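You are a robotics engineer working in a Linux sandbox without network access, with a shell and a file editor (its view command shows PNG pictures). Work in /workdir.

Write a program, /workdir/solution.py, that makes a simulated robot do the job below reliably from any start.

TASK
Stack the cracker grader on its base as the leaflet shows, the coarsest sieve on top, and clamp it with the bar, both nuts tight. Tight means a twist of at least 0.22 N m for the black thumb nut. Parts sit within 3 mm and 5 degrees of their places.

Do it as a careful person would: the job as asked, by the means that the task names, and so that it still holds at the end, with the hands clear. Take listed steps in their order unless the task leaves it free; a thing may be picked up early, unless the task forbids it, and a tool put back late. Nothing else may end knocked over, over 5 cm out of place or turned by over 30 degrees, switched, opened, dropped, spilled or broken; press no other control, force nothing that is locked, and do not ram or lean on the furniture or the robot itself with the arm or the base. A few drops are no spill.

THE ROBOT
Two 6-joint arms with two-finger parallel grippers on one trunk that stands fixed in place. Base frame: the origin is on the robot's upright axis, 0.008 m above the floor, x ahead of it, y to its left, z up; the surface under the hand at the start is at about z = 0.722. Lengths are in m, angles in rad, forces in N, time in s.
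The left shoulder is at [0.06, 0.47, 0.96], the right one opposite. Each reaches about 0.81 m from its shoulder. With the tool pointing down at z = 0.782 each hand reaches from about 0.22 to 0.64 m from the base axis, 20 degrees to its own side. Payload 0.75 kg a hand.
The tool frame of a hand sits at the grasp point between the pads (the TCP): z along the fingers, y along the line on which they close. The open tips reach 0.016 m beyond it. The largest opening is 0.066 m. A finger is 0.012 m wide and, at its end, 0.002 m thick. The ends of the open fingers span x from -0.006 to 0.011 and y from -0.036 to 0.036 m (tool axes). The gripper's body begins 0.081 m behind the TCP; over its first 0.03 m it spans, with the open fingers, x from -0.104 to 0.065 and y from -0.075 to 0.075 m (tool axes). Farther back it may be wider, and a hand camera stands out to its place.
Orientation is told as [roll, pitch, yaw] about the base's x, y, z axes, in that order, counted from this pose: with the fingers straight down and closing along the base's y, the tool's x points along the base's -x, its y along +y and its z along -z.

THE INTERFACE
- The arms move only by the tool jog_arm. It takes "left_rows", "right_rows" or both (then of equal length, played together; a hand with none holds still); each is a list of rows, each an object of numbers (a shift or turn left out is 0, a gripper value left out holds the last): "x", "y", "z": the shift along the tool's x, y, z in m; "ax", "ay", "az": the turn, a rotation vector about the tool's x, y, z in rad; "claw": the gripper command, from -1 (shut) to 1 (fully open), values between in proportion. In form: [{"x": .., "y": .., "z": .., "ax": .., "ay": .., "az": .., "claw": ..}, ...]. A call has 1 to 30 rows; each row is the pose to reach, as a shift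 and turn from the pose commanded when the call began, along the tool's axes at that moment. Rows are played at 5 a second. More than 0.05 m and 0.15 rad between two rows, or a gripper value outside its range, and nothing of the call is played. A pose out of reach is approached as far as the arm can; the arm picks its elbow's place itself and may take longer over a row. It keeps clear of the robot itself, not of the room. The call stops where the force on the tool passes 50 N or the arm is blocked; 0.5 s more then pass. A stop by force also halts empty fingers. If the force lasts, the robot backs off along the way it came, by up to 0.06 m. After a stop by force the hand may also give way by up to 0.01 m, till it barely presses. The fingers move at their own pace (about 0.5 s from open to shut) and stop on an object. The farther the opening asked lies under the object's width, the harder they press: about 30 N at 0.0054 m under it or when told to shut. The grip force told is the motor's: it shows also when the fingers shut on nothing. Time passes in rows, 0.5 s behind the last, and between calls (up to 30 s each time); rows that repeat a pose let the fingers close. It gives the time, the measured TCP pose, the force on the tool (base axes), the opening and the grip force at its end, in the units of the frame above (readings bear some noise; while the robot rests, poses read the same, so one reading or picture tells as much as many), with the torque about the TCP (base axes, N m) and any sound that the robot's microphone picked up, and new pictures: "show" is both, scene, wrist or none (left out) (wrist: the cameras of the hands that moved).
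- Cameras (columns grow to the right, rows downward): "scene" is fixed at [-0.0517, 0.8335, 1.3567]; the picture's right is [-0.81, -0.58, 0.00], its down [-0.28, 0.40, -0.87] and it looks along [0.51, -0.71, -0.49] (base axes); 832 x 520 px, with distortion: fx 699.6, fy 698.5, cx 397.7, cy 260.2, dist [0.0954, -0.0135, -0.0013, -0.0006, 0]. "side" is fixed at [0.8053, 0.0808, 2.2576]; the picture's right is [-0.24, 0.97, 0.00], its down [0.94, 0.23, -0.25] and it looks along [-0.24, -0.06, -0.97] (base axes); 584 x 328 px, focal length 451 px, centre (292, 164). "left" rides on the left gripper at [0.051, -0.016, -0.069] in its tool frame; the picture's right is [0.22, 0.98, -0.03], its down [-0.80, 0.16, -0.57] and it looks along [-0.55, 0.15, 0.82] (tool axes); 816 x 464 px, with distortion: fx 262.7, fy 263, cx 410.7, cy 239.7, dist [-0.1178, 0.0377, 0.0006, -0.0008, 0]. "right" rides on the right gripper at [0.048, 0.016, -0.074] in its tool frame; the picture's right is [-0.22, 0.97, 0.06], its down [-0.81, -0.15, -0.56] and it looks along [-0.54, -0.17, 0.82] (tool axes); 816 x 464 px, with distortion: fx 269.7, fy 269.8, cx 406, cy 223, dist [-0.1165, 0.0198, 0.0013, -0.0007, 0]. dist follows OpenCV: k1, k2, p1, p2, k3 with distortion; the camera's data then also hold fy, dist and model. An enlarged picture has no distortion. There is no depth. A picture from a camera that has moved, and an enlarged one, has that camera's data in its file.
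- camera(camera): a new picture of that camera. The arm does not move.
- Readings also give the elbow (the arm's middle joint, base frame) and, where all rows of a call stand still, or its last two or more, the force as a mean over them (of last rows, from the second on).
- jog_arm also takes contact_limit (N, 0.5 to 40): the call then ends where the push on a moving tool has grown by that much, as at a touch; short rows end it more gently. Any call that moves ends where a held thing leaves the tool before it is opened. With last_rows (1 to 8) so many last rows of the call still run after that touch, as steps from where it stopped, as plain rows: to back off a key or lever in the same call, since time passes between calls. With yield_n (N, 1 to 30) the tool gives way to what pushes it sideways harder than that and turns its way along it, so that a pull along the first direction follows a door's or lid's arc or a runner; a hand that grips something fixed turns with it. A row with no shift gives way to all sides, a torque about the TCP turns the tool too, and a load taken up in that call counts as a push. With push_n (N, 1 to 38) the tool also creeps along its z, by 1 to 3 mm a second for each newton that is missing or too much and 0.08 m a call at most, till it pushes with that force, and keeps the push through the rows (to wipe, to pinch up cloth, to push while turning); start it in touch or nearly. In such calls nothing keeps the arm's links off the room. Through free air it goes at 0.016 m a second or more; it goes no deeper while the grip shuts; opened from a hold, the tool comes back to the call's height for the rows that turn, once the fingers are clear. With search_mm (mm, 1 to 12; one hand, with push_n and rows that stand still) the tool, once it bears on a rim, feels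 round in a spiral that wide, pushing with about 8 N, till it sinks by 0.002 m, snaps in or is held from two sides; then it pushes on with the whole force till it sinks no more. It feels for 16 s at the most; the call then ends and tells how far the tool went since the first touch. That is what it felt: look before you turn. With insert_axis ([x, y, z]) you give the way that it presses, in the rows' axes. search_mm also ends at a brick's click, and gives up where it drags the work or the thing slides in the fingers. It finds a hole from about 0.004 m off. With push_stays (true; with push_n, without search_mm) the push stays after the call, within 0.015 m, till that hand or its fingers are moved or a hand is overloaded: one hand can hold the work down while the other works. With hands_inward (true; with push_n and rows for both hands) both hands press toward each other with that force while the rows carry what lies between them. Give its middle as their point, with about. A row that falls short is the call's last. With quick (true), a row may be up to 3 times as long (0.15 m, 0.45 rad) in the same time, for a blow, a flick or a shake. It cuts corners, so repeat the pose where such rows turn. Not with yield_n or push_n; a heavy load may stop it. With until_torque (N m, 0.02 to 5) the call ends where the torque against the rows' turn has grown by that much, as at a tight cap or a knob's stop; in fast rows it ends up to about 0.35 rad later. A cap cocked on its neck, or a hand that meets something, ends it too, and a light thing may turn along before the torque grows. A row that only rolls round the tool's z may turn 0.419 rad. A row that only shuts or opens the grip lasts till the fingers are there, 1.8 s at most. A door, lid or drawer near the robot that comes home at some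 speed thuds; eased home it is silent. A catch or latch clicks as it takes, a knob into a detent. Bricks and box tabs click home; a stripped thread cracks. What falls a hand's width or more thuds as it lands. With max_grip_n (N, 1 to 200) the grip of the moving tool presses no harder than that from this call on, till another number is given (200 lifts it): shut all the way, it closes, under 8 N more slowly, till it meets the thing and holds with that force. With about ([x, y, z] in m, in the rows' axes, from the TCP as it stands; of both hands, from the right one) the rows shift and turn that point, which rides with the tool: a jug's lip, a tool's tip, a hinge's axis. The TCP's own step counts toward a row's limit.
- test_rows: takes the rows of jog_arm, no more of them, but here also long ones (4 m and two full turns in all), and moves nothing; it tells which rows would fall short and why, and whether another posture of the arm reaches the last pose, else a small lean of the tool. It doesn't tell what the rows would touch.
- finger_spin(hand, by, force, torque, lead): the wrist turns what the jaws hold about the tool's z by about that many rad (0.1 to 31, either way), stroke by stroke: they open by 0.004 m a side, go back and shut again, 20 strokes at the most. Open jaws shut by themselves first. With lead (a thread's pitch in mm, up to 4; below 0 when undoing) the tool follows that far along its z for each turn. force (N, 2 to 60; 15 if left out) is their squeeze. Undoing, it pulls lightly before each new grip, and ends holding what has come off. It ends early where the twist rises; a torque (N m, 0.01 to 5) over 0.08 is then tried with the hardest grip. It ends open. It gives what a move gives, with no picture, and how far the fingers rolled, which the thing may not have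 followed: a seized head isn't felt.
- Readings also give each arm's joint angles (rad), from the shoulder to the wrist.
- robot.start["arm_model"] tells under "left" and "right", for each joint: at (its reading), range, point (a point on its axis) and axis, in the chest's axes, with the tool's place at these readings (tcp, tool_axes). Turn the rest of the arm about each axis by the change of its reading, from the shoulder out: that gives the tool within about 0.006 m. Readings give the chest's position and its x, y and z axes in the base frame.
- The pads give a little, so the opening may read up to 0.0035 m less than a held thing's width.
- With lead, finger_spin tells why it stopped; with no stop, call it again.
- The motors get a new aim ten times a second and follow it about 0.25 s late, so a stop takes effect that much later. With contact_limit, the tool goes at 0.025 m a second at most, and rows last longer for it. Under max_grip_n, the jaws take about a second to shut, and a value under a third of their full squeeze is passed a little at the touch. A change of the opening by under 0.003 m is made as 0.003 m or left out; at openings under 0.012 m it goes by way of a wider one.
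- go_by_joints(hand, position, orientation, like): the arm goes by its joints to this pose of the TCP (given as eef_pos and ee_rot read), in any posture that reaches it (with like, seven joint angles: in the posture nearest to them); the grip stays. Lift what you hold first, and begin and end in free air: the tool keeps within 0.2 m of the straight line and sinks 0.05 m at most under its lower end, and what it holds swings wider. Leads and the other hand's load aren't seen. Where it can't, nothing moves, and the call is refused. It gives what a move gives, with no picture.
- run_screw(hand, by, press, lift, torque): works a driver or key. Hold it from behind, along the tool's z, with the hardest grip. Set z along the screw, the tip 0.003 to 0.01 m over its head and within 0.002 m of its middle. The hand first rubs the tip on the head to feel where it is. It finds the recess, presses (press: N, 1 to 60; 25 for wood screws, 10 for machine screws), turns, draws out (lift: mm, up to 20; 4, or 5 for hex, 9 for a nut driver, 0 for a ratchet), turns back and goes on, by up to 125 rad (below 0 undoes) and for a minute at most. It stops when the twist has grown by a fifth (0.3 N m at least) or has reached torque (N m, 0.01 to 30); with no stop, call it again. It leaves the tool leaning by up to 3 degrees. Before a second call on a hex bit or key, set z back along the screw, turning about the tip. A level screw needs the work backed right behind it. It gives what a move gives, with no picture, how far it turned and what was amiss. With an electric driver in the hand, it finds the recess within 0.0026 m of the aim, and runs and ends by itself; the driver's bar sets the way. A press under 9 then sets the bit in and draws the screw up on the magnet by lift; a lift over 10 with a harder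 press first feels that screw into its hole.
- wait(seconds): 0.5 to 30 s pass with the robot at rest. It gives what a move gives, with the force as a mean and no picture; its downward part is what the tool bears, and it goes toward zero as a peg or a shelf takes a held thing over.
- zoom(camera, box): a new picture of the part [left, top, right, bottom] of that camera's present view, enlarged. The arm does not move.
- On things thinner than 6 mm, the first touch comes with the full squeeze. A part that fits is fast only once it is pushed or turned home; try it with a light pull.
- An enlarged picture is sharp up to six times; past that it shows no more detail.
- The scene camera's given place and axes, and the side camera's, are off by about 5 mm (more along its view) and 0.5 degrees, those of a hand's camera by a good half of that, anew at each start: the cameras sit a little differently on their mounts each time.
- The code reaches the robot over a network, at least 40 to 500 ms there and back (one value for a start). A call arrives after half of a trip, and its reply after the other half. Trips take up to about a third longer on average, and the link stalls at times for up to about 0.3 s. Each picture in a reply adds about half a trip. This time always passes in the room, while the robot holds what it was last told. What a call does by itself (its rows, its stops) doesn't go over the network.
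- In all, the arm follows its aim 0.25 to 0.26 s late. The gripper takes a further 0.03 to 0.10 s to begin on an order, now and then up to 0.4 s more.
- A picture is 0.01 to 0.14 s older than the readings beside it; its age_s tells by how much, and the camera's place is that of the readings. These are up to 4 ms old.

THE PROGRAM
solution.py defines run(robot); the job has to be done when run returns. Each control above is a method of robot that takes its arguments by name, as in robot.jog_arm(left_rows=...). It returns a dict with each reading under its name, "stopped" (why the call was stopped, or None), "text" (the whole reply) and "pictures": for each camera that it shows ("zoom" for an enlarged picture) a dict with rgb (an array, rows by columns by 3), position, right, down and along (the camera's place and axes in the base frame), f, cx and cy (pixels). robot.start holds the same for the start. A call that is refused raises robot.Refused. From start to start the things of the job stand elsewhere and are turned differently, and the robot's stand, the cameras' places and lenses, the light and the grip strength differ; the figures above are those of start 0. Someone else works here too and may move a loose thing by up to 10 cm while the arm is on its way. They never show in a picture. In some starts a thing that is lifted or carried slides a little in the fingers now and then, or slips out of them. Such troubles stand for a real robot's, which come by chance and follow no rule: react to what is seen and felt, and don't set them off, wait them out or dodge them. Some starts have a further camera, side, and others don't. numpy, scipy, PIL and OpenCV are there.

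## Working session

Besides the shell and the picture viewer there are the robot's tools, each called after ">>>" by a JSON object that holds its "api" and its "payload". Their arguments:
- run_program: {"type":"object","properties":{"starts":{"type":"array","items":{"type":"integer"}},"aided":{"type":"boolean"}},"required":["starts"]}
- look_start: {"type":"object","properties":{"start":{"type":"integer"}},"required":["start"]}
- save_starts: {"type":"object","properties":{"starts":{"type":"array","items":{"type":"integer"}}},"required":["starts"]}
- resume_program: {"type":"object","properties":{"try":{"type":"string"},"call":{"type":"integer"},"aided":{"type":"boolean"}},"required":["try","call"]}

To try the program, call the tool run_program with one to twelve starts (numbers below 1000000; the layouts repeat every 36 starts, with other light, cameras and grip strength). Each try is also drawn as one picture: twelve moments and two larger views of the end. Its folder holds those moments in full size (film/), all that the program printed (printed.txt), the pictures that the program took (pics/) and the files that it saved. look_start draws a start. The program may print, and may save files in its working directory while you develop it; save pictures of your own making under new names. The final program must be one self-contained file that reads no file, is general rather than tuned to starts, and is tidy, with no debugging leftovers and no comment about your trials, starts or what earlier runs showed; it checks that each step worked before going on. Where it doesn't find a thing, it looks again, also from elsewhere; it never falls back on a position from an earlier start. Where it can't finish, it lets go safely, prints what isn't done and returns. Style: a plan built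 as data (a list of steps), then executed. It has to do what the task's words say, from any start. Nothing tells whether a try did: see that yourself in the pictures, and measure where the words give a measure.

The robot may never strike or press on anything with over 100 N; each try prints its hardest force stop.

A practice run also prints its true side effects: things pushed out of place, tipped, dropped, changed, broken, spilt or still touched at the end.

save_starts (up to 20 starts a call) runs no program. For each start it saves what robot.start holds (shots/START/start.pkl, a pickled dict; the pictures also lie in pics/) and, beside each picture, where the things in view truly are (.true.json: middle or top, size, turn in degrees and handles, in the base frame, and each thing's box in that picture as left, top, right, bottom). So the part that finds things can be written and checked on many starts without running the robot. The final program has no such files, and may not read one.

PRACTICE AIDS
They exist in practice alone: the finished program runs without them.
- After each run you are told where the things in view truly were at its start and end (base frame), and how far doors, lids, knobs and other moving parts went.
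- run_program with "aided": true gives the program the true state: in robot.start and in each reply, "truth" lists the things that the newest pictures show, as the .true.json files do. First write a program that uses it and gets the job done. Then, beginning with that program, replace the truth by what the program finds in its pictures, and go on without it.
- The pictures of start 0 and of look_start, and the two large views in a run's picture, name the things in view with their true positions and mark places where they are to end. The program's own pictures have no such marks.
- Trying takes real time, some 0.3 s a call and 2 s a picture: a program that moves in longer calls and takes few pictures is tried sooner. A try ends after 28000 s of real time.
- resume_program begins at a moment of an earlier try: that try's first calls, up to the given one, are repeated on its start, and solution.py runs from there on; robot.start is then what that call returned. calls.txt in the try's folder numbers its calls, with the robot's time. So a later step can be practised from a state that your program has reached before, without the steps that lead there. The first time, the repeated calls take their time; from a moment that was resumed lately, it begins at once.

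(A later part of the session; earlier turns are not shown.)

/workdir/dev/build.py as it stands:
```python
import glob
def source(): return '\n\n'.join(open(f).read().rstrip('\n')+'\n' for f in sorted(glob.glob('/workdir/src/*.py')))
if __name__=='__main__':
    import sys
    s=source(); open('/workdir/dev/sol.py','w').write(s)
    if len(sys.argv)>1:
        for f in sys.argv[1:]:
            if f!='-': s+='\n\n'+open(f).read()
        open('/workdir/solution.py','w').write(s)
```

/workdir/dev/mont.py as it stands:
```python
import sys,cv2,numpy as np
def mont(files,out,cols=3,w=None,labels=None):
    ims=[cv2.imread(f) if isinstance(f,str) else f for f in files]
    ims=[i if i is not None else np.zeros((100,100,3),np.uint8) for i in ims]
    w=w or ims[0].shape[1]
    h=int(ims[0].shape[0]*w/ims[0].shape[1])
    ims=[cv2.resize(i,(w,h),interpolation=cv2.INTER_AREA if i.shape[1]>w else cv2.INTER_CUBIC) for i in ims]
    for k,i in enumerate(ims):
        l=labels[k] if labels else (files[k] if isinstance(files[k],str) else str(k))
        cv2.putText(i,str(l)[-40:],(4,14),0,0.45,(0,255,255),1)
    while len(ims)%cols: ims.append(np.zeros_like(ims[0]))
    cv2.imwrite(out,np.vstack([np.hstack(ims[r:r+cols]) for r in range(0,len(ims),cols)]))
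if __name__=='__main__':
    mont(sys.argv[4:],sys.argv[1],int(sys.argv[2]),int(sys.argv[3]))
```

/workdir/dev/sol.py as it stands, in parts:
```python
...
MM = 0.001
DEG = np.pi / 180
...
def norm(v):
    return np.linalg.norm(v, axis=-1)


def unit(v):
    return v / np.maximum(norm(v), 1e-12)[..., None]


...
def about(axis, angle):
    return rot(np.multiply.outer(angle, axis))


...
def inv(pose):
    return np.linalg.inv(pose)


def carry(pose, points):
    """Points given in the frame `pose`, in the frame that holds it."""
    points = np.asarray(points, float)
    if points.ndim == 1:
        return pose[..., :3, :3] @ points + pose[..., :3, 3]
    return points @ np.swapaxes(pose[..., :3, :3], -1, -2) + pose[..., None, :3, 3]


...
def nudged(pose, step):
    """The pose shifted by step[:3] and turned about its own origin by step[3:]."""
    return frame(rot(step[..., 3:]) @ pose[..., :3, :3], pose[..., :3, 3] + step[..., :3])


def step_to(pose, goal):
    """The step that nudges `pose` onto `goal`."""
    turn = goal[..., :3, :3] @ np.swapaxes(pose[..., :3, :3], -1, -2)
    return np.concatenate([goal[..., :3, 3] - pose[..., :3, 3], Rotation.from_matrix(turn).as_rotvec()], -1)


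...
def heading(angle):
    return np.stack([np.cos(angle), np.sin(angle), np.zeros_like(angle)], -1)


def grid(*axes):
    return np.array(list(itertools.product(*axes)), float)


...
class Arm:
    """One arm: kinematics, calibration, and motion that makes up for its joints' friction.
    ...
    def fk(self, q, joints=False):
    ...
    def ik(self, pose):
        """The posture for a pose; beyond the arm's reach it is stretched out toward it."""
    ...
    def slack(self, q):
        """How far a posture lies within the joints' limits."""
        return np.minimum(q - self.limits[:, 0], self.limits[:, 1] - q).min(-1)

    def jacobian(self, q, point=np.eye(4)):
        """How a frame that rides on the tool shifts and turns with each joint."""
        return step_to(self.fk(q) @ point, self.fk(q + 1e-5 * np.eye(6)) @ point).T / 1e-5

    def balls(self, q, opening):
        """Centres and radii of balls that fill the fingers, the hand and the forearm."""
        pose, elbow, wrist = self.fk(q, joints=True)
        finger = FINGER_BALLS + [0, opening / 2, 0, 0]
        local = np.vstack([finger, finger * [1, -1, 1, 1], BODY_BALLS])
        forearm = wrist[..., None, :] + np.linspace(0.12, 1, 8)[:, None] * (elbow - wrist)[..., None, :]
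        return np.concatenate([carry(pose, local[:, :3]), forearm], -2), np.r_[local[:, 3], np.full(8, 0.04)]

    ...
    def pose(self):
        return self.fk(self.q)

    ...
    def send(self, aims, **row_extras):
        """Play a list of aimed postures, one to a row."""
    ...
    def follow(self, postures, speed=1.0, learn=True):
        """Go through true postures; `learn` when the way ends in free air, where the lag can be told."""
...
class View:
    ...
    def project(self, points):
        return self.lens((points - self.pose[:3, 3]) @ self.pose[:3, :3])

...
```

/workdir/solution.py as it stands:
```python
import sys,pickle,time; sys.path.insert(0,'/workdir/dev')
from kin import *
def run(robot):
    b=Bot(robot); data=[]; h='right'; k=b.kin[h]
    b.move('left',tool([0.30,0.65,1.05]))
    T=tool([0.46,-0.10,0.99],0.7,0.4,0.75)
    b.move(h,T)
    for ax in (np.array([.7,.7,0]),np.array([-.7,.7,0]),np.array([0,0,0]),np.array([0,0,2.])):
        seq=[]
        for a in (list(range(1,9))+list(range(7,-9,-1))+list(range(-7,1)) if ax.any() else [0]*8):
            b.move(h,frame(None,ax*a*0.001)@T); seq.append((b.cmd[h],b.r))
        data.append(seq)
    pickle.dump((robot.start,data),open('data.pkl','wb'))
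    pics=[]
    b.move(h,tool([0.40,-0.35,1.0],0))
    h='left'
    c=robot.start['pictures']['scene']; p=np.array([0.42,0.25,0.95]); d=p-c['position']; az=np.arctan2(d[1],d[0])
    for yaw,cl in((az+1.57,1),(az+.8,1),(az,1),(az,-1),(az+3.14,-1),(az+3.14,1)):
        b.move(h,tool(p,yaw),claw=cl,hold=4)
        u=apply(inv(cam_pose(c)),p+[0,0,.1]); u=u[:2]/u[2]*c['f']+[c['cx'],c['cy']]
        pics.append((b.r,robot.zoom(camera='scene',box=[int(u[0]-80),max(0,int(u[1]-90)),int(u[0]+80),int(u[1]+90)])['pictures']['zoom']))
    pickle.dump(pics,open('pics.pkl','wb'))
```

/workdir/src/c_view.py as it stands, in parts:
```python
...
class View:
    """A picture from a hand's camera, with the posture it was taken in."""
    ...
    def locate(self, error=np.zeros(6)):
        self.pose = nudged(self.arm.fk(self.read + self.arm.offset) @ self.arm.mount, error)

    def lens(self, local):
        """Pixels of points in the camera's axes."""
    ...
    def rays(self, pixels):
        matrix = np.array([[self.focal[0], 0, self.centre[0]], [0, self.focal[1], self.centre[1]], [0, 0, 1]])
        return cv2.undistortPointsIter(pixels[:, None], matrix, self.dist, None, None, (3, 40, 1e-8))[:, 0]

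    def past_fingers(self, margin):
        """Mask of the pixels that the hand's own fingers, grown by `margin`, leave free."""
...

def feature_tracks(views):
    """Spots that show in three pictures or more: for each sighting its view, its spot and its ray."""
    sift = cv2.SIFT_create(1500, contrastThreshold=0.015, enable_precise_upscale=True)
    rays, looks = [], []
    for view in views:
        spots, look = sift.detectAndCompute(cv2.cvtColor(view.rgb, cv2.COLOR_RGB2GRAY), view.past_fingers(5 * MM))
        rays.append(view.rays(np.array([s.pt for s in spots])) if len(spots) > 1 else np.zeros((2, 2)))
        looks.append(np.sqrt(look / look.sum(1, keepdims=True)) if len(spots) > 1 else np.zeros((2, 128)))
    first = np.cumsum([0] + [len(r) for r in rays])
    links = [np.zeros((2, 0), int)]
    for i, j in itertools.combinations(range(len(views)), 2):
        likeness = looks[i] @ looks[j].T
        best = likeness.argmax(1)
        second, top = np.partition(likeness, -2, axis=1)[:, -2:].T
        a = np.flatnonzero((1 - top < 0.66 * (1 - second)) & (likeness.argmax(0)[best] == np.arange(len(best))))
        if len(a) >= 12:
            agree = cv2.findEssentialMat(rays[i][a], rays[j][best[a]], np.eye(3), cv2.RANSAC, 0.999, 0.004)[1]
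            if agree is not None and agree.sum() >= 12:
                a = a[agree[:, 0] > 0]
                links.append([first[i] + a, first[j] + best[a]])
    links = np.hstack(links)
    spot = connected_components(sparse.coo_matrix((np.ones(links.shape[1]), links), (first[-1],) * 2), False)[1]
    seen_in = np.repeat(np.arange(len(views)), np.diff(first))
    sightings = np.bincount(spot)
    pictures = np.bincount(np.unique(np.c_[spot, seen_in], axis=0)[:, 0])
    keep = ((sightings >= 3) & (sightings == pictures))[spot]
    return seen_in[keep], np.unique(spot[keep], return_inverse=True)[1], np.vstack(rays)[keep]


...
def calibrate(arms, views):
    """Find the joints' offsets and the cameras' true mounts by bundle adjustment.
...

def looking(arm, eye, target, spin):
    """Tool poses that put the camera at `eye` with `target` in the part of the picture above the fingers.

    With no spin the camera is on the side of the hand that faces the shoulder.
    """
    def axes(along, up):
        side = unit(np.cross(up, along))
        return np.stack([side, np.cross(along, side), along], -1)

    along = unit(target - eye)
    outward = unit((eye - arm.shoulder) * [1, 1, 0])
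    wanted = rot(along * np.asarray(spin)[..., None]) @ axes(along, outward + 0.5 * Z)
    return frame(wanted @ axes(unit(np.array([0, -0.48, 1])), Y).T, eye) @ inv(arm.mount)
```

View /workdir/dev/m1.png

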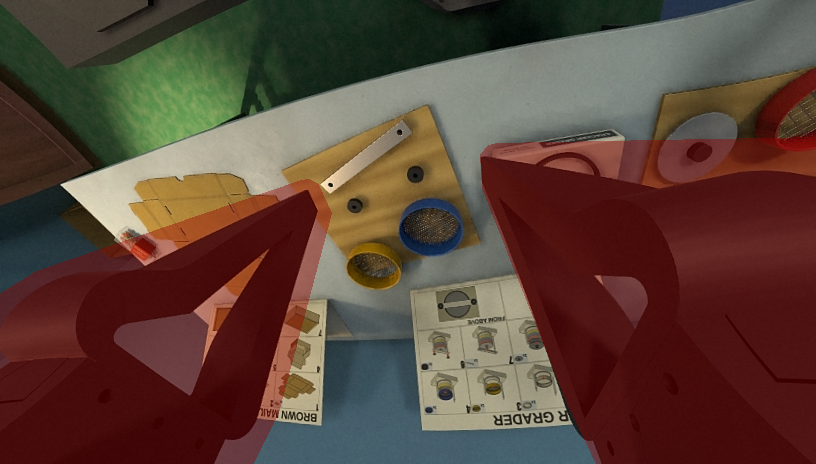

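```bash
cd /workdir; cat >> src/c_view.py <<'E'


# Postures of the right arm, high over the table, that show all of it and exercise every joint.
SURVEY = np.array([(0.3, -0.1, 1.7, 0.0, 1.2, -0.2), (-0.1, 0.15, 1.4, -0.4, 1.7, -1.75),
                   (0.9, -0.15, 1.75, -0.8, 1.25, -2.6), (1.05, 0.45, 1.15, -0.9, 1.45, -2.5),
                   (1.1, 0.35, 1.35, -0.9, 0.8, -1.4), (0.9, 0.7, 0.75, 0.0, 1.45, 0.4),
                   (1.0, 0.4, 1.3, 0.45, 0.95, 1.55), (0.6, 0.6, 0.9, 0.1, 1.6, 2.2),
                   (-0.25, 0.4, 1.1, 0.25, 1.5, 2.3), (-0.25, 0.3, 1.25, 0.75, 1.4, 1.15),
                   (-0.4, -0.15, 1.8, 0.85, 0.9, 0.4)])
REST = np.array([-0.1, -0.15, 1.75, 0.0, 1.45, 0.0])


def on_side(arm, postures):
    return postures * [-arm.side, 1, 1, -arm.side, 1, -arm.side]


def photo(arm, points=None):
    """A new picture from the hand's camera, enlarged around `points` if any are given."""
    if points is None:
        return View(arm, arm.robot.camera(camera=arm.name)["pictures"][arm.name])
    whole = View(arm, arm.robot.start["pictures"][arm.name])
    pixels = whole.lens(carry(inv(arm.pose @ arm.mount), points))
    low = np.clip(pixels.min(0) - 4, 0, whole.size - 60)
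    high = np.clip(pixels.max(0) + 4, low + 40, whole.size)
    return View(arm, arm.robot.zoom(camera=arm.name, box=[int(v) for v in (*low, *high)])["pictures"]["zoom"])
E
cat > dev/rec.py <<'E'
# ---- development harness
import pickle as _pk, time as _time, sys as _sys, traceback as _tb
np.set_printoptions(precision=2,suppress=True,linewidth=220)
class Recorder:
    def __init__(s,robot,start=None):
        s._r=robot; s.start=start or robot.start; s.Refused=robot.Refused; s.f=open('rec.pkl','wb'); s.n=0; s.truth=robot.start.get('truth'); s.last=robot.start
        _pk.dump(s.start,s.f)
    def __getattr__(s,name):
        def call(**kw):
            try: r=getattr(s._r,name)(**kw)
            except s.Refused as e:
                _pk.dump((name,kw,str(e)),s.f); raise
            s.n+=1
            d=dict(r); d['pictures']={k:{a:b for a,b in p.items() if a!='rgb'} for k,p in (r.get('pictures') or {}).items()}
            _pk.dump((name,kw,d),s.f); s.f.flush()
            if 'truth' in r: s.truth=r['truth']
            if 'time' in r: s.last=r
            odd=[k+': '+str(r[k]) for k in r if name not in('zoom','camera') and not k.startswith(('left','right','chest','time','text','truth','pictures')) and (r[k] or k!='stopped')]
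            if odd: print('   [call',s.n,name,odd,']')
            return r
        return call
    def true(s,name): return [(t['centre'],t['yaw'],t['tilt']) for t in s.truth or [] if name in t['name'] and 'yaw' in t]
def harness(f):
    def run(robot):
        old=_sys.stdout; _sys.stdout=open('log.txt','w',1); t=_time.time()
        try: f(robot)
        except Exception: _tb.print_exc(file=_sys.stdout); print('EXC',file=old)
        print('real time',_time.time()-t,'cpu',_time.process_time())
        _sys.stdout=old
    return run
E
cat > dev/exp.py <<'E'
@harness
def run(robot):
    robot=Recorder(robot)
    arms=[Arm(robot,h) for h in('left','right')]; views=[]
    for a in arms: a.follow([a.q+[0,-0.15,0.0,0,0.1,0],on_side(a,REST)])
    for a in arms:
        for q in on_side(a,SURVEY):
            a.follow([q],1.3); print(a.name,'miss',(a.read-q)*1000,a.way); views.append(photo(a))
        a.follow([on_side(a,REST)],1.3)
    t=_time.time();spots,unsure=calibrate(arms,views)
    print(robot.n,len(spots),unsure,_time.time()-t)
    for a in arms: print(a.offset/DEG,step_to(a.told_mount,a.mount)*1000)
    _pk.dump([{k:v for k,v in a.__dict__.items() if k!='robot'} for a in arms],open('arms.pkl','wb'))
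    tr={t['name']:t for t in robot.start['truth']}
    if abs(tr['grader base']['centre'][0]-0.515)>0.001: return
    def shot(a,c,az,el,d,half,spin=None):
        c=np.array(c); eye=c+d*(heading(np.array(az))*np.cos(el)+Z*np.sin(el))
        Q=a.ik(looking(a,eye,c,np.linspace(-3,3,13))); cb,r=a.balls(Q,0.066)
        sc=(cb[...,2]-r).min(1)-10*(a.slack(Q)<0)-0.003*abs(Q[:,5]); q=Q[sc.argmax()]
        print('shot',robot.n,q,sc.max())
        a.follow([a.q+[0,-0.15,0.0,0,0.1,0],q+[0,-0.15,0.0,0,0.1,0],q]); a.send([a.aim])
        for cc,hf in half: photo(a,c+cc+grid(*[(-hf,hf)]*2,(0,)))
    L,R=arms
    shot(L,tr['coarse sieve']['centre'],3.14,0.6,0.22,[(0,0.06)])
    shot(L,tr['coarse sieve']['centre'],3.14,1.4,0.22,[(0,0.06)])
    shot(L,tr['grader lid']['centre'],2.9,0.5,0.22,[(0,0.06)])
    shot(L,tr['grader lid']['centre'],2.4,1.2,0.22,[(0,0.06)])
    shot(L,tr['crumb pan']['centre'],3.14,1.1,0.22,[(0,0.06)])
    shot(L,[0.515,0.011,0.84],2.9,0.45,0.28,[(0,0.14),(np.array([-.003,.08,.065]),0.01)])
    shot(L,[0.515,0.011,0.78],2.4,1.1,0.3,[(0,0.11),(np.array([-.003,.08,.125]),0.01)])
    L.follow([on_side(L,REST)])
    shot(R,tr['clamp bar']['centre'],3.14,1.4,0.22,[(0,0.07)])
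    shot(R,[0.466,-0.213,0.735],3.6,0.7,0.18,[(0,0.02)])
    shot(R,[0.515,0.011,0.84],3.6,0.5,0.28,[(0,0.14),(np.array([.003,-.08,.065]),0.01)])
    R.follow([on_side(R,REST)])
E
python3 dev/build.py dev/rec.py dev/exp.py
```

```text
(no output)
```

>>> {"api": "run_program", "payload": {"starts": [0], "aided": true}}

```text
start 0: the program ran to its end; ended at 193 s after 87 calls; force stops 0; side effects: none; picture: runs/008_start0/film.png
truly, at the start (base frame, m): grader base middle [0.515, 0.011, 0.819], turned -88.0 degrees; crumb pan middle [0.645, 0.369, 0.746], turned 26.0 degrees; medium sieve middle [0.663, -0.345, 0.746], turned -64.0 degrees; fine sieve middle [0.576, -0.206, 0.746], turned 24.0 degrees; coarse sieve middle [0.446, 0.375, 0.746], turned -43.0 degrees; grader lid middle [0.492, 0.241, 0.742], turned 132.0 degrees; clamp bar middle [0.423, -0.293, 0.735], turned 115.0 degrees; black thumb nut middle [0.466, -0.213, 0.735], turned 38.0 degrees; black thumb nut middle [0.509, -0.338, 0.735], turned -80.0 degrees; grader parts board middle [0.531, -0.286, 0.725], turned -79.0 degrees
truly, at the end (base frame, m): grader base middle [0.515, 0.011, 0.819], turned -88.0 degrees; crumb pan middle [0.645, 0.369, 0.746], turned 26.0 degrees; medium sieve middle [0.663, -0.345, 0.746], turned -64.0 degrees; fine sieve middle [0.576, -0.206, 0.746], turned 24.0 degrees; coarse sieve middle [0.446, 0.375, 0.746], turned -43.0 degrees; grader lid middle [0.492, 0.241, 0.742], turned 132.0 degrees; clamp bar middle [0.423, -0.293, 0.735], turned 115.0 degrees; black thumb nut middle [0.466, -0.213, 0.735], turned 38.0 degrees; black thumb nut middle [0.509, -0.338, 0.735], turned -80.0 degrees; brown mailer left front ear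 middle [0.423, -0.58, 0.723], turned to -0.0 degrees (shut 90.0, open 0.0); brown mailer left inner wall middle [0.518, -0.531, 0.723], turned to 0.0 degrees (shut 90.0, open 0.0); brown mailer left wall top middle [0.514, -0.56, 0.723], turned to 0.0 degrees (shut 90.0, open 0.0); brown mailer left outer wall middle [0.51, -0.589, 0.723], turned to 0.0 degrees (shut 90.0, open 0.0); brown mailer front wall middle [0.406, -0.701, 0.723], turned to 0.0 degrees (shut 90.0, open 0.0); grader parts board middle [0.544, 0.318, 0.725], turned -90.0 degrees; brown mailer middle [0.493, -0.713, 0.723], turned -98.0 degrees
truly, parts that move: brown mailer left front ear turns from 90 (shut) to 0 (open) degrees: -0 at the start, -0 to -0 on the way, -0 at the end; brown mailer left inner wall turns from 90 (shut) to 0 (open) degrees: 0 at the start, 0 to 0 on the way, 0 at the end; brown mailer left wall top turns from 90 (shut) to 0 (open) degrees: 0 at the start, 0 to 0 on the way, 0 at the end; brown mailer left outer wall turns from 90 (shut) to 0 (open) degrees: 0 at the start, 0 to 0 on the way, 0 at the end; brown mailer front wall turns from 90 (shut) to 0 (open) degrees: 0 at the start, 0 to 0 on the way, 0 at the end; brown mailer left back ear turns from 90 (shut) to 0 (open) degrees: 0 at the start, 0 to 0 on the way, 0 at the end
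```

```bash
cd /workdir; D=$(ls -d runs/* | tail -1); cat $D/log.txt; python3 dev/mont.py dev/m1.png 3 660 $D/pics/*zoom.png
```

```text
left miss [ 16.05   1.12   7.98 -28.81  -0.99  11.79] [-1.  1. -1.  1. -1.  1.]
left miss [  4.25   1.97   6.35 -23.47 -12.44  -0.59] [ 1.  1. -1.  1.  1.  1.]
left miss [ -8.42  -9.46 -12.87  -2.65   8.13 -12.95] [-1. -1.  1.  1. -1.  1.]
left miss [-7.28 -6.54  2.    4.37  2.36 -9.75] [-1.  1. -1.  1.  1. -1.]
left miss [-0.34  6.25 -6.96 -8.12  1.67  5.96] [-1. -1.  1. -1. -1. -1.]
left miss [-5.4   0.41 -3.79 -2.55  2.64  1.53] [ 1.  1. -1. -1.  1. -1.]
left miss [ 2.13  0.3   3.9   0.85 -4.33  2.64] [-1. -1.  1. -1. -1. -1.]
left miss [-2.35 -1.92  3.31  0.13 -2.94 -2.86] [ 1.  1. -1.  1.  1. -1.]
left miss [  9.18  12.83   6.18 -17.4    0.43  11.99] [ 1. -1.  1. -1. -1. -1.]
left miss [ 11.6    3.82   4.67 -12.97   6.82   5.63] [-1. -1.  1. -1. -1.  1.]
left miss [ 10.54   6.69  -5.7  -10.89  14.37   8.06] [ 1. -1.  1. -1. -1.  1.]
right miss [-6.41 -0.19  0.66  4.22  2.09  1.67] [ 1.  1. -1. -1. -1. -1.]
right miss [ -3.17   1.4    2.49  16.16 -10.64  -3.41] [-1.  1. -1. -1.  1. -1.]
right miss [ 6.88 -6.72  3.08 -8.85 -3.63 12.83] [ 1. -1.  1. -1. -1. -1.]
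right miss [ 3.23 -5.85  2.68 -3.6   3.36  2.74] [ 1.  1. -1. -1.  1.  1.]
right miss [ 1.24  6.06 -1.5   1.9  -0.67 -5.86] [ 1. -1.  1.  1. -1.  1.]
right miss [ 6.24  3.35 -7.97 -6.6   6.83 -2.66] [-1.  1. -1.  1.  1.  1.]
right miss [-2.75 -2.08  6.61 -4.06 -3.21  6.3 ] [ 1. -1.  1.  1. -1.  1.]
right miss [ 1.3  -4.28  5.77  5.44 -8.73 -3.22] [-1.  1. -1. -1.  1.  1.]
right miss [-5.83 12.29 -6.46 18.52  6.71 -5.81] [-1. -1.  1.  1. -1.  1.]
right miss [-8.85  2.67  3.72  7.13  2.24 -2.09] [ 1. -1.  1.  1. -1. -1.]
right miss [-11.45   2.22  -1.71  11.66  16.7   -4.89] [-1. -1.  1.  1. -1. -1.]
48 265 0.0008489164838539511 21.179514408111572
[ 1.27 -0.08 -0.38 -2.36  2.75  5.48] [ 1.52 -3.55  0.86 -0.03  1.3   0.71]
[ 1.67  0.21 -0.55 -3.61  0.03  1.07] [-0.6   2.85 -0.43  3.25 -2.34 -0.17]
shot 48 [-0.49  0.08  2.57  2.27  0.41 -2.51] 0.836059884977828
shot 52 [-0.25  0.5   1.52  0.02  1.11  0.21] 0.8781665733215349
shot 56 [-0.69  0.37  2.35  2.5   0.54 -2.72] 0.8217856041279137
shot 60 [-0.39  0.6   1.41 -0.18  0.95  0.4 ] 0.8698993678865329
shot 64 [-0.21  0.81  1.04  0.08  0.98  0.16] 0.8723855772073884
shot 67 [-1.19  0.43  1.7   1.27  0.73 -1.79] 0.9439401792544727
shot 71 [-0.79  0.83  0.67 -0.    1.34  0.23] 0.9792092419708085
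shot 76 [ 0.48  0.54  1.54 -0.02  1.07 -0.19] 0.8607976533427916
shot 79 [ 0.82  0.54  2.11 -2.05  0.4   1.01] 0.7745464278545056
shot 82 [ 1.07  0.39  1.71 -1.16  0.47  1.24] 0.9408823227588303
real time 148.01931619644165 cpu 22.843005229
```

View /workdir/dev/m1.png

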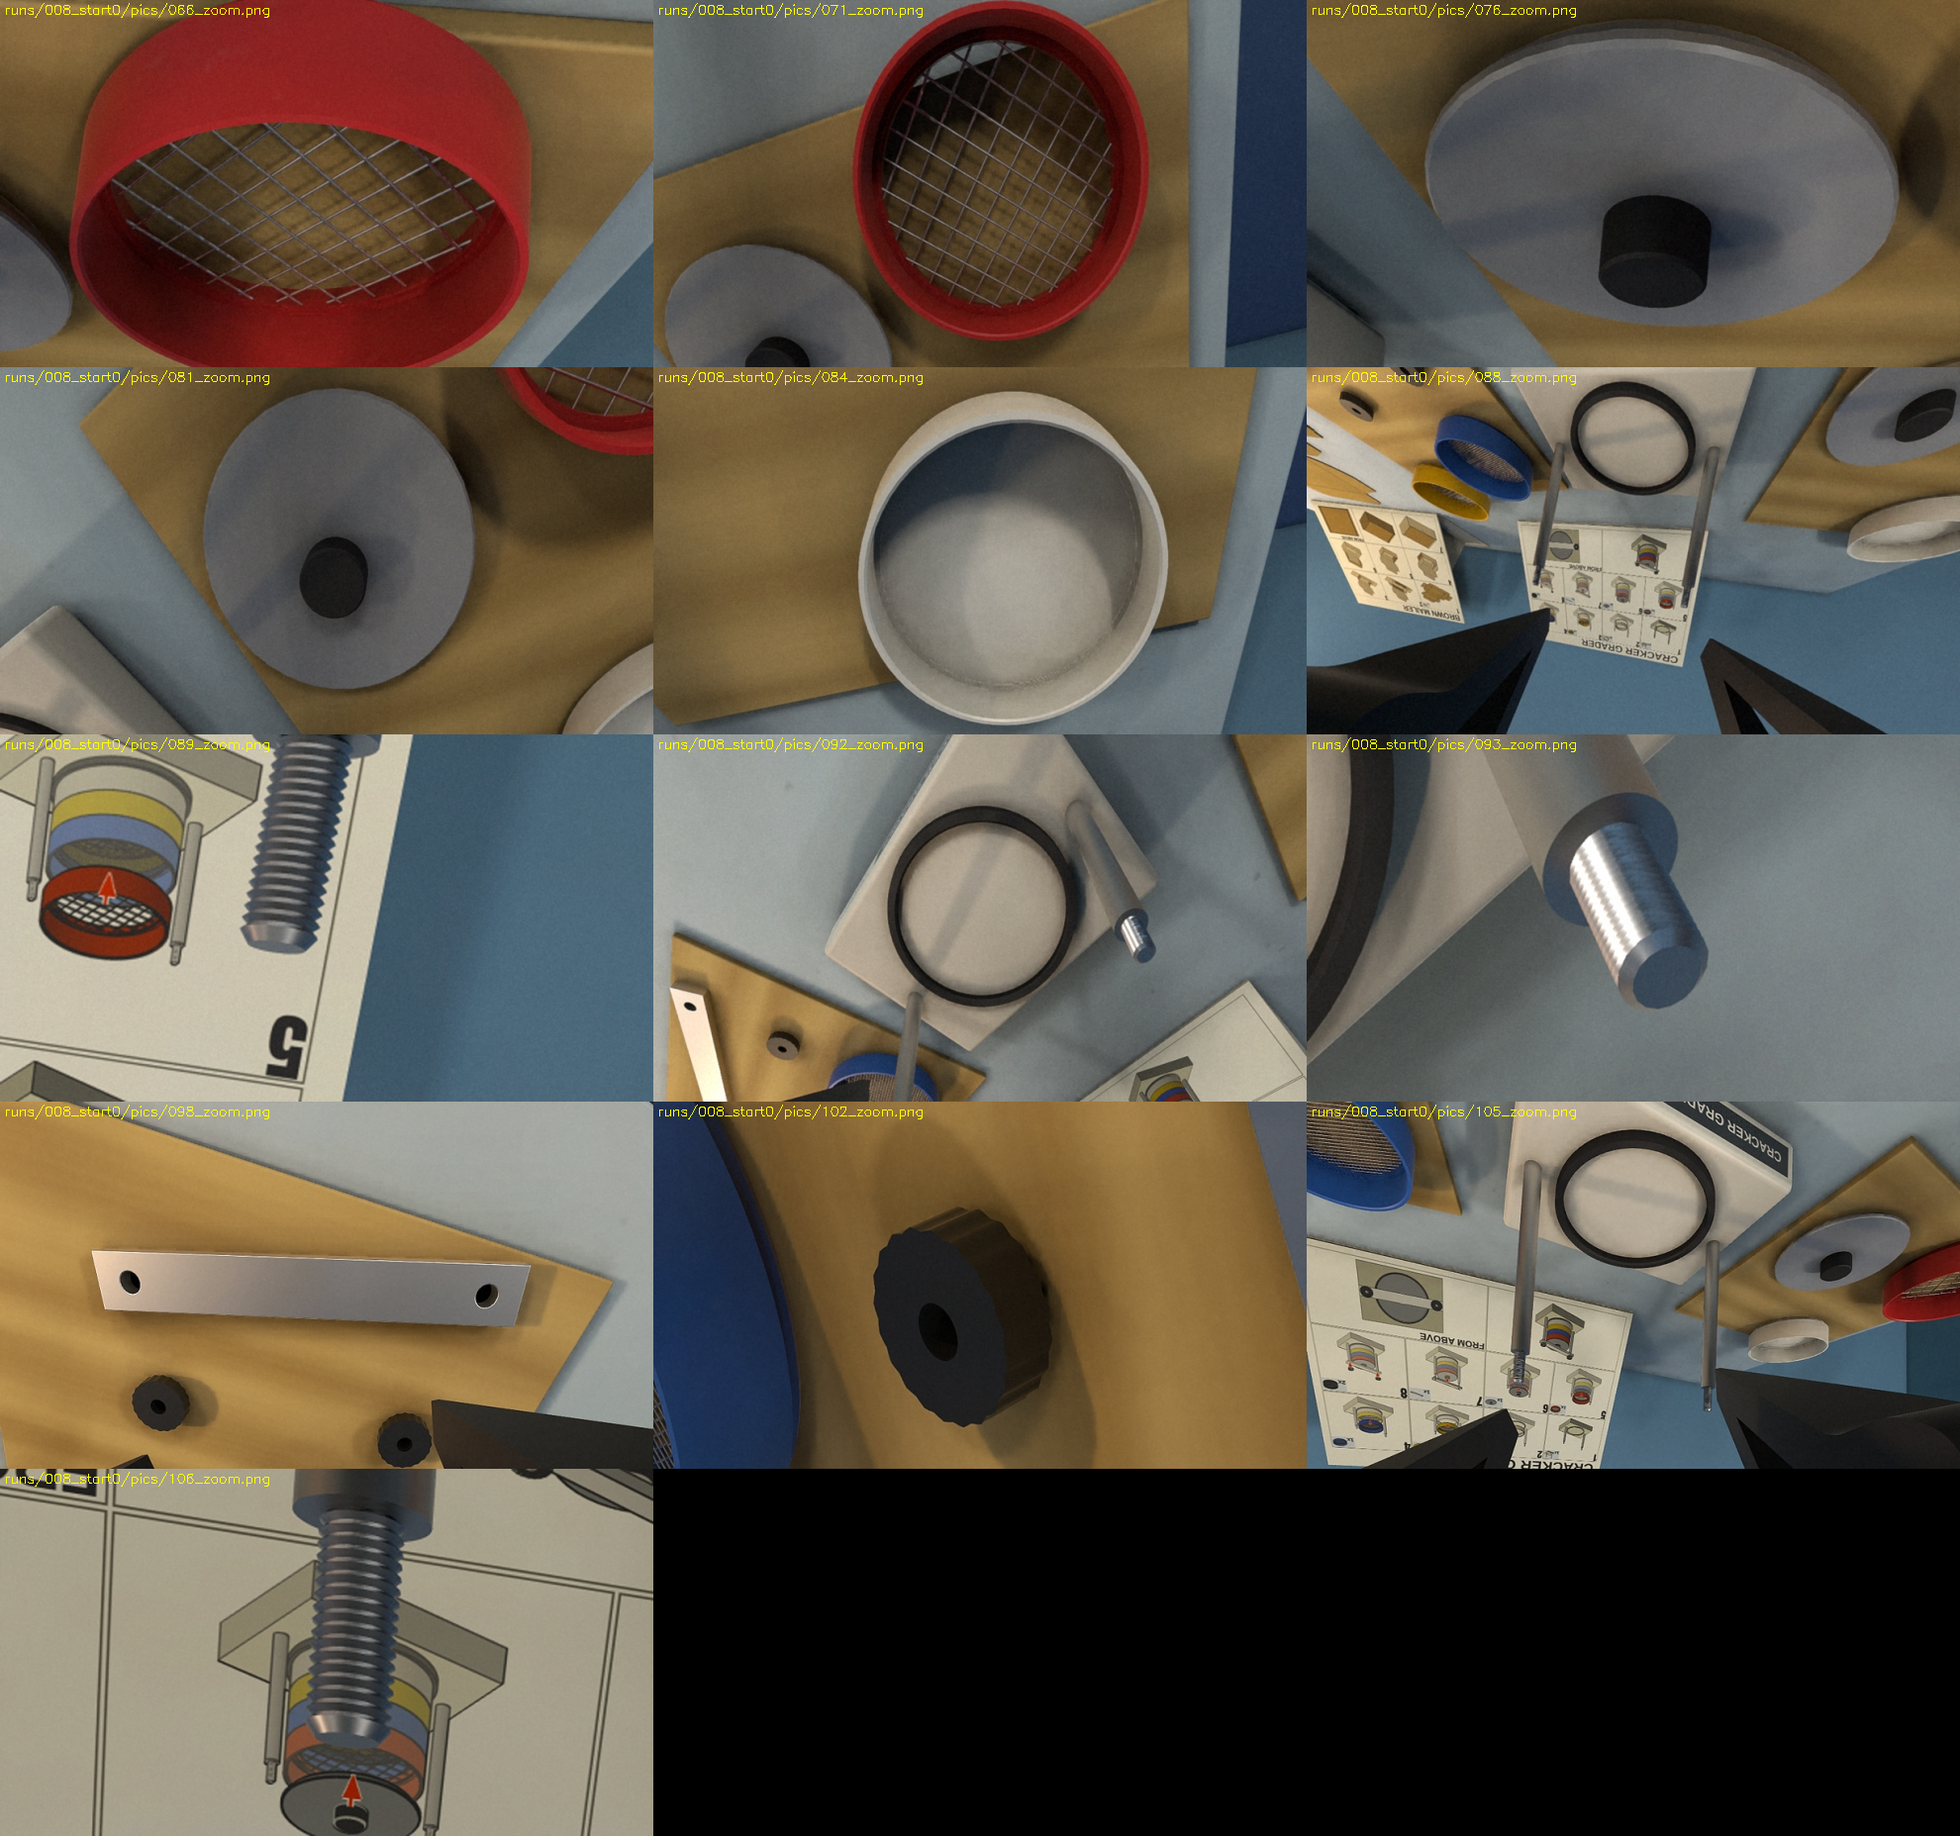

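```bash
cd /workdir; python3 - <<'E'
p='src/c_view.py'; s=open(p).read()
a=s.index('def feature_tracks'); b=s.index('def looking')
s=s[:a]+'''def features(view):
    """Rays to the distinct spots of a picture, and how each looks."""
    sift = cv2.SIFT_create(1200, contrastThreshold=0.012, enable_precise_upscale=True)
    spots, looks = sift.detectAndCompute(cv2.cvtColor(view.rgb, cv2.COLOR_RGB2GRAY), view.past_fingers(5 * MM))
    if len(spots) < 2:
        return np.tile(Z, (2, 1)), np.zeros((2, 128), np.float32)
    return np.c_[view.rays(np.array([s.pt for s in spots])), np.ones(len(spots))], np.sqrt(looks / looks.sum(1)[:, None])


def tracks(views, found, gate):
    """Spots that show in three pictures or more: for each sighting its view, its spot and its ray."""
    first = np.cumsum([0] + [len(rays) for rays, _ in found])
    lines = [unit(rays @ view.pose[:3, :3].T).astype(np.float32) for view, (rays, _) in zip(views, found)]
    links = [np.zeros((2, 0), int)]
    for i, j in itertools.combinations(range(len(views)), 2):
        planes = unit(np.cross(lines[i], views[j].pose[:3, 3] - views[i].pose[:3, 3])).astype(np.float32)
        likeness = (found[i][1] @ found[j][1].T) * (abs(planes @ lines[j].T) < gate)
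        best = likeness.argmax(1)
        a = np.flatnonzero((likeness.max(1) > 0.93) & (likeness.argmax(0)[best] == np.arange(len(best))))
        second, top = np.partition(likeness[a], -2, axis=1)[:, -2:].T
        a = a[1 - top < 0.66 * (1 - second)]
        if gate > 0.02 and len(a) >= 12:
            agree = cv2.findEssentialMat(found[i][0][a, :2], found[j][0][best[a], :2], np.eye(3), cv2.RANSAC, 0.99, 0.004)[1]
            a = a[:0] if agree is None else a[agree[:, 0] > 0]
        if len(a) >= (12 if gate > 0.02 else 4):
            links.append([first[i] + a, first[j] + best[a]])
    links = np.hstack(links)
    spot = connected_components(sparse.coo_matrix((np.ones(links.shape[1]), links), (first[-1],) * 2), False)[1]
    seen_in = np.repeat(np.arange(len(views)), np.diff(first))
    sightings = np.bincount(spot)
    pictures = np.bincount(np.unique(np.c_[spot, seen_in], axis=0)[:, 0])
    keep = ((pictures >= 3) & (sightings <= pictures * 1.2))[spot]
    return seen_in[keep], np.unique(spot[keep], return_inverse=True)[1], np.vstack([rays for rays, _ in found])[keep]


def sums(index, values):
    total = np.zeros((index.max() + 1,) + values.shape[1:])
    np.add.at(total, index, values)
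    return total


# How far the joints' offsets and a camera's mount may be from what is told, and a single picture from the calibration.
ARM_DOUBT = np.array([0.02, 0.012, 0.02, 0.06, 0.06, 0.06] + [3 * MM] * 3 + [0.004] * 3)
VIEW_DOUBT = np.array([0.4 * MM, 0.4 * MM, 0.7 * MM, 0.0012, 0.0012, 0.0012])


def adjust_bundle(arms, views, seen_in, spot, rays, gate):
    """Set the arms' offsets and mounts so that the rays meet; gives the spots and the doubt left in the hands' places."""
    poses = np.array([view.pose for view in views])[seen_in]
    lines = unit(np.einsum("nij,nj->ni", poses[:, :3, :3], rays))
    across = np.eye(3) - lines[:, :, None] * lines[:, None]
    spots = np.linalg.solve(sums(spot, across) + 1e-9 * np.eye(3), sums(spot, across @ poses[:, :3, 3:]))[..., 0]
    depth = np.sum((spots[spot] - poses[:, :3, 3]) * poses[:, :3, 2], 1)
    sound = ~np.isin(spot, spot[(depth < 0.08) | (depth > 1.5)])

    prior = np.r_[np.tile(ARM_DOUBT, len(arms)), np.tile(VIEW_DOUBT, len(views))] ** -2
    state = np.r_[np.ravel([np.r_[arm.offset, step_to(arm.told_mount, arm.mount)] for arm in arms]), np.zeros(6 * len(views))]
    own, errors = state[:12 * len(arms)].reshape(-1, 12), state[12 * len(arms):].reshape(-1, 6)
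    owner = np.array([arms.index(view.arm) for view in views])
    columns = np.hstack([12 * owner[seen_in, None] + np.arange(12), own.size + 6 * seen_in[:, None] + np.arange(6)])
    for turn in range(20):
        for arm, values in zip(arms, own):
            arm.offset, arm.mount = values[:6].copy(), nudged(arm.told_mount, values[6:])
        chains = []
        for view, error in zip(views, errors):
            view.locate(error)
            q = view.read + view.arm.offset
            chains.append(np.hstack([view.arm.jacobian(q, view.arm.mount), np.kron(np.eye(2), view.arm.fk(q)[:3, :3]),
                                     np.eye(6)]))
        poses = np.array([view.pose for view in views])[seen_in]
        arrow = spots[spot] - poses[:, :3, 3]
        local = np.einsum("nji,nj->ni", poses[:, :3, :3], arrow)
        depth = np.maximum(local[:, 2:], 0.03)
        shown = local[:, :2] / depth
        miss = shown - rays[:, :2]
        weight = sound / np.sqrt(1 + (norm(miss) / max(0.0022, gate / 3 * 0.7 ** turn)) ** 2) / 0.0016
        by_spot = np.concatenate([np.tile(np.eye(2), (len(rays), 1, 1)), -shown[..., None]], 2)
        by_spot = by_spot @ np.swapaxes(poses[:, :3, :3], 1, 2) * (weight[:, None] / depth)[..., None]
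        by_state = np.zeros((len(rays), 2, len(state) + 1))
        np.put_along_axis(by_state, np.repeat(columns[:, None], 2, 1),
                          np.concatenate([-by_spot, np.cross(by_spot, arrow[:, None])], 2) @ np.array(chains)[seen_in], 2)
        by_state[..., -1] = miss * weight[:, None]
        follows = np.linalg.solve(sums(spot, np.swapaxes(by_spot, 1, 2) @ by_spot) + 400 * np.eye(3),
                                  sums(spot, np.swapaxes(by_spot, 1, 2) @ by_state))
        system = by_state.reshape(miss.size, -1).T @ (by_state - by_spot @ follows[spot]).reshape(miss.size, -1)
        spread = inv(system[:-1, :-1] + np.diag(prior))
        step = -spread @ (system[:-1, -1] + prior * state)
        state += step
        spots -= follows @ np.r_[step, 1]

    doubt = 0
    for index, view in zip(owner, views):
        slope, block = view.arm.jacobian(view.read)[:3], slice(12 * index, 12 * index + 6)
        doubt = max(doubt, np.sqrt(np.trace(slope @ spread[block, block] @ slope.T)))
    return spots[sums(spot, sound & (norm(miss) < 0.004)) >= 3], doubt


def calibrate(arms, views):
    """Calibrate from loosely matched spots, then again from those that the first result lets be matched."""
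    found = [features(view) for view in views]
    spots, doubt = np.zeros((0, 3)), np.inf
    for gate in (0.25, 0.006):
        sightings = tracks(views, found, gate)
        if len(sightings[0]) > 100:
            spots, doubt = adjust_bundle(arms, views, *sightings, gate)
    return spots, doubt


'''+s[b:]
open(p,'w').write(s)
E
cat > dev/replay.py <<'E'
import pickle,glob,cv2,numpy as np,os,sys
np.set_printoptions(precision=2,suppress=True,linewidth=220)
def load(run,pics=True):
    d=run if os.path.isdir(run) else glob.glob(f'/workdir/runs/{run}*')[0]
    f=open(d+'/rec.pkl','rb'); start=pickle.load(f); calls=[]
    while True:
        try: calls.append(pickle.load(f))
        except Exception: break
    files=sorted([x for x in glob.glob(d+'/pics/*.png')],key=lambda x:int(os.path.basename(x).split('_')[0]))
    P=[p for c in calls if not isinstance(c[2],str) for p in c[2]['pictures'].values()]
    files=[x for x in files if not os.path.basename(x).startswith('000_')]
    files=files[-len(P):] if len(files)>len(P)+1 else files
    for p,x in zip(P,files):
        p['file']=x
        if pics: p['rgb']=cv2.imread(x)[...,::-1].copy()
    return start,calls
class Replay:
    class Refused(Exception): pass
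    def __init__(s,run):
        s.start,s.calls=load(run,False); s.n=0; s.truth=s.start.get('truth'); s.last=s.start
    def __getattr__(s,name):
        def call(**kw):
            if s.n>=len(s.calls): raise SystemExit('replay ended')
            n,k,r=s.calls[s.n]; s.n+=1
            if n!=name: raise SystemExit(f'replay diverged at {s.n}: {n} vs {name}')
            if isinstance(r,str): raise s.Refused(r)
            r=dict(r); r['pictures']={c:dict(p,rgb=cv2.imread(p['file'])[...,::-1].copy()) for c,p in r['pictures'].items()}
            if 'truth' in r: s.truth=r['truth']
            if 'time' in r: s.last=r
            return r
        return call
    def true(s,name): return [(t['centre'],t['yaw'],t['tilt']) for t in s.truth or [] if name in t['name'] and 'yaw' in t]
E
python3 dev/build.py; cat > dev/t3.py <<'E'
import sys,time; sys.path.insert(0,'dev')
from sol import *
from replay import *
st,calls=load('008')
class R: start=st
arms=[Arm(R,h) for h in('left','right')]
views=[View(arms[k['camera']=='right'],r['pictures'][k['camera']]) for n,k,r in calls if n=='camera']
t=time.time(); spots,d=calibrate(arms,views); print(len(spots),d,time.time()-t)
for a in arms: print(a.offset/DEG,step_to(a.told_mount,a.mount)*1000)
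E=np.array([step_to(v.arm.fk(v.read+v.arm.offset)@v.arm.mount,v.pose)*1000 for v in views]); print(E.std(0))
print(np.histogram(spots[:,2],np.arange(.715,.74,.001))[0])
si,_,_=tracks(views,[features(v) for v in views],0.006); print(np.bincount(si))
E
python3 dev/t3.py
```

```text
337 0.0007715589307643459 7.570359468460083
[ 1.25 -0.03 -0.4  -2.35  2.76  5.46] [ 1.59 -3.55  0.26  0.07  1.06  0.71]
[ 1.68  0.17 -0.49 -3.61 -0.    1.09] [-0.3   2.95  0.11  3.41 -3.21 -0.17]
[0.15 0.13 0.34 0.64 0.47 0.48]
[0 3 1 1 2 3 2 6 3 7 6 1 5 3 5 3 4 3 4 5 3 3 1 3 2]
[ 95  42  75  72 219 182  78  38  64  70  24 151 107 158 167  99 154  57  41  61 146 104]
```

```bash
cd /workdir; sed -i '/from scipy.sparse.linalg import spsolve/d' src/a_geometry.py; cat > dev/meas.py <<'E'
import sys,time; sys.path.insert(0,'dev')
from sol import *
from replay import *
from plot import grid as pg
st,calls=load('008')
class R: start=st
arms=[Arm(R,h) for h in('left','right')]
views=[View(arms[k['camera']=='right'],r['pictures'][k['camera']]) for n,k,r in calls if n=='camera']
Zs=[View(arms[k['camera']=='right'],r['pictures']['zoom']) for n,k,r in calls if n=='zoom']
calibrate(arms,views)
for z in Zs: z.locate()
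for a in arms: a.robot=None
pickle.dump((arms,views,Zs),open('dev/v008.pkl','wb'))
E
python3 dev/meas.py; cat > dev/t3.py <<'E'
import sys,time; sys.path.insert(0,'dev')
from sol import *
from replay import *
from mont import mont
arms,views,Zs=pickle.load(open('dev/v008.pkl','rb'))
s=0.945*MM
def circ(c,r,z,cx=0,yaw=0):
    a=np.linspace(0,6.283,60); return np.array(c)+(heading(a)*r+Z*z+heading(np.array(yaw*DEG))*cx)*s
def rect(c,hx,hy,z,yaw):
    t=np.linspace(-1,1,30);P=np.vstack([np.c_[t*hx,0*t+k*hy,0*t+z] for k in(1,-1)]+[np.c_[0*t+k*hx,t*hy,0*t+z] for k in(1,-1)])
    return np.array(c)+P@about(Z,yaw*DEG).T*s
B=[.515,.011,.7215]
P=[circ(c,r,z) for c in([.446,.375,.7292],[.645,.369,.7292]) for r,z in((62.5,35),(59.5,35),(62.5,5))]+[circ([.492,.241,.7292],r,z) for r,z in((62.5,9),(14,9),(14,26))]
P+=[circ(B,r,z) for r,z in((62.5,46),(57,46),(57,40),(62.5,40))]+[circ(B,r,z,cx,-88)[::3] for cx in(85,-85) for r,z in((7,40),(7,182),(3,206))]+[rect(B,100,75,40,-88)]
P+=[rect([.423,-.293,.7292],100,13,12,115)]+[circ([.423,-.293,.7292],5,12,cx,115)[::4] for cx in(85,-85)]+[circ([.466,-.213,.7292],r,z)[::2] for r,z in((15,13),(15,0),(4,13))]
P=np.vstack(P);ims=[]
for v in Zs:
    im=v.rgb[...,::-1].copy()
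    for u in v.project(P):
        if abs(u).max()<2000: cv2.circle(im,tuple(int(x*16) for x in u),18,(0,255,0),-1,cv2.LINE_AA,4)
    ims.append(im)
mont([ims[i] for i in(0,2,4,7,8,9,10,11,12)],'dev/m1.png',3,660)
E
python3 dev/t3.py
```

```text
(no output)
```

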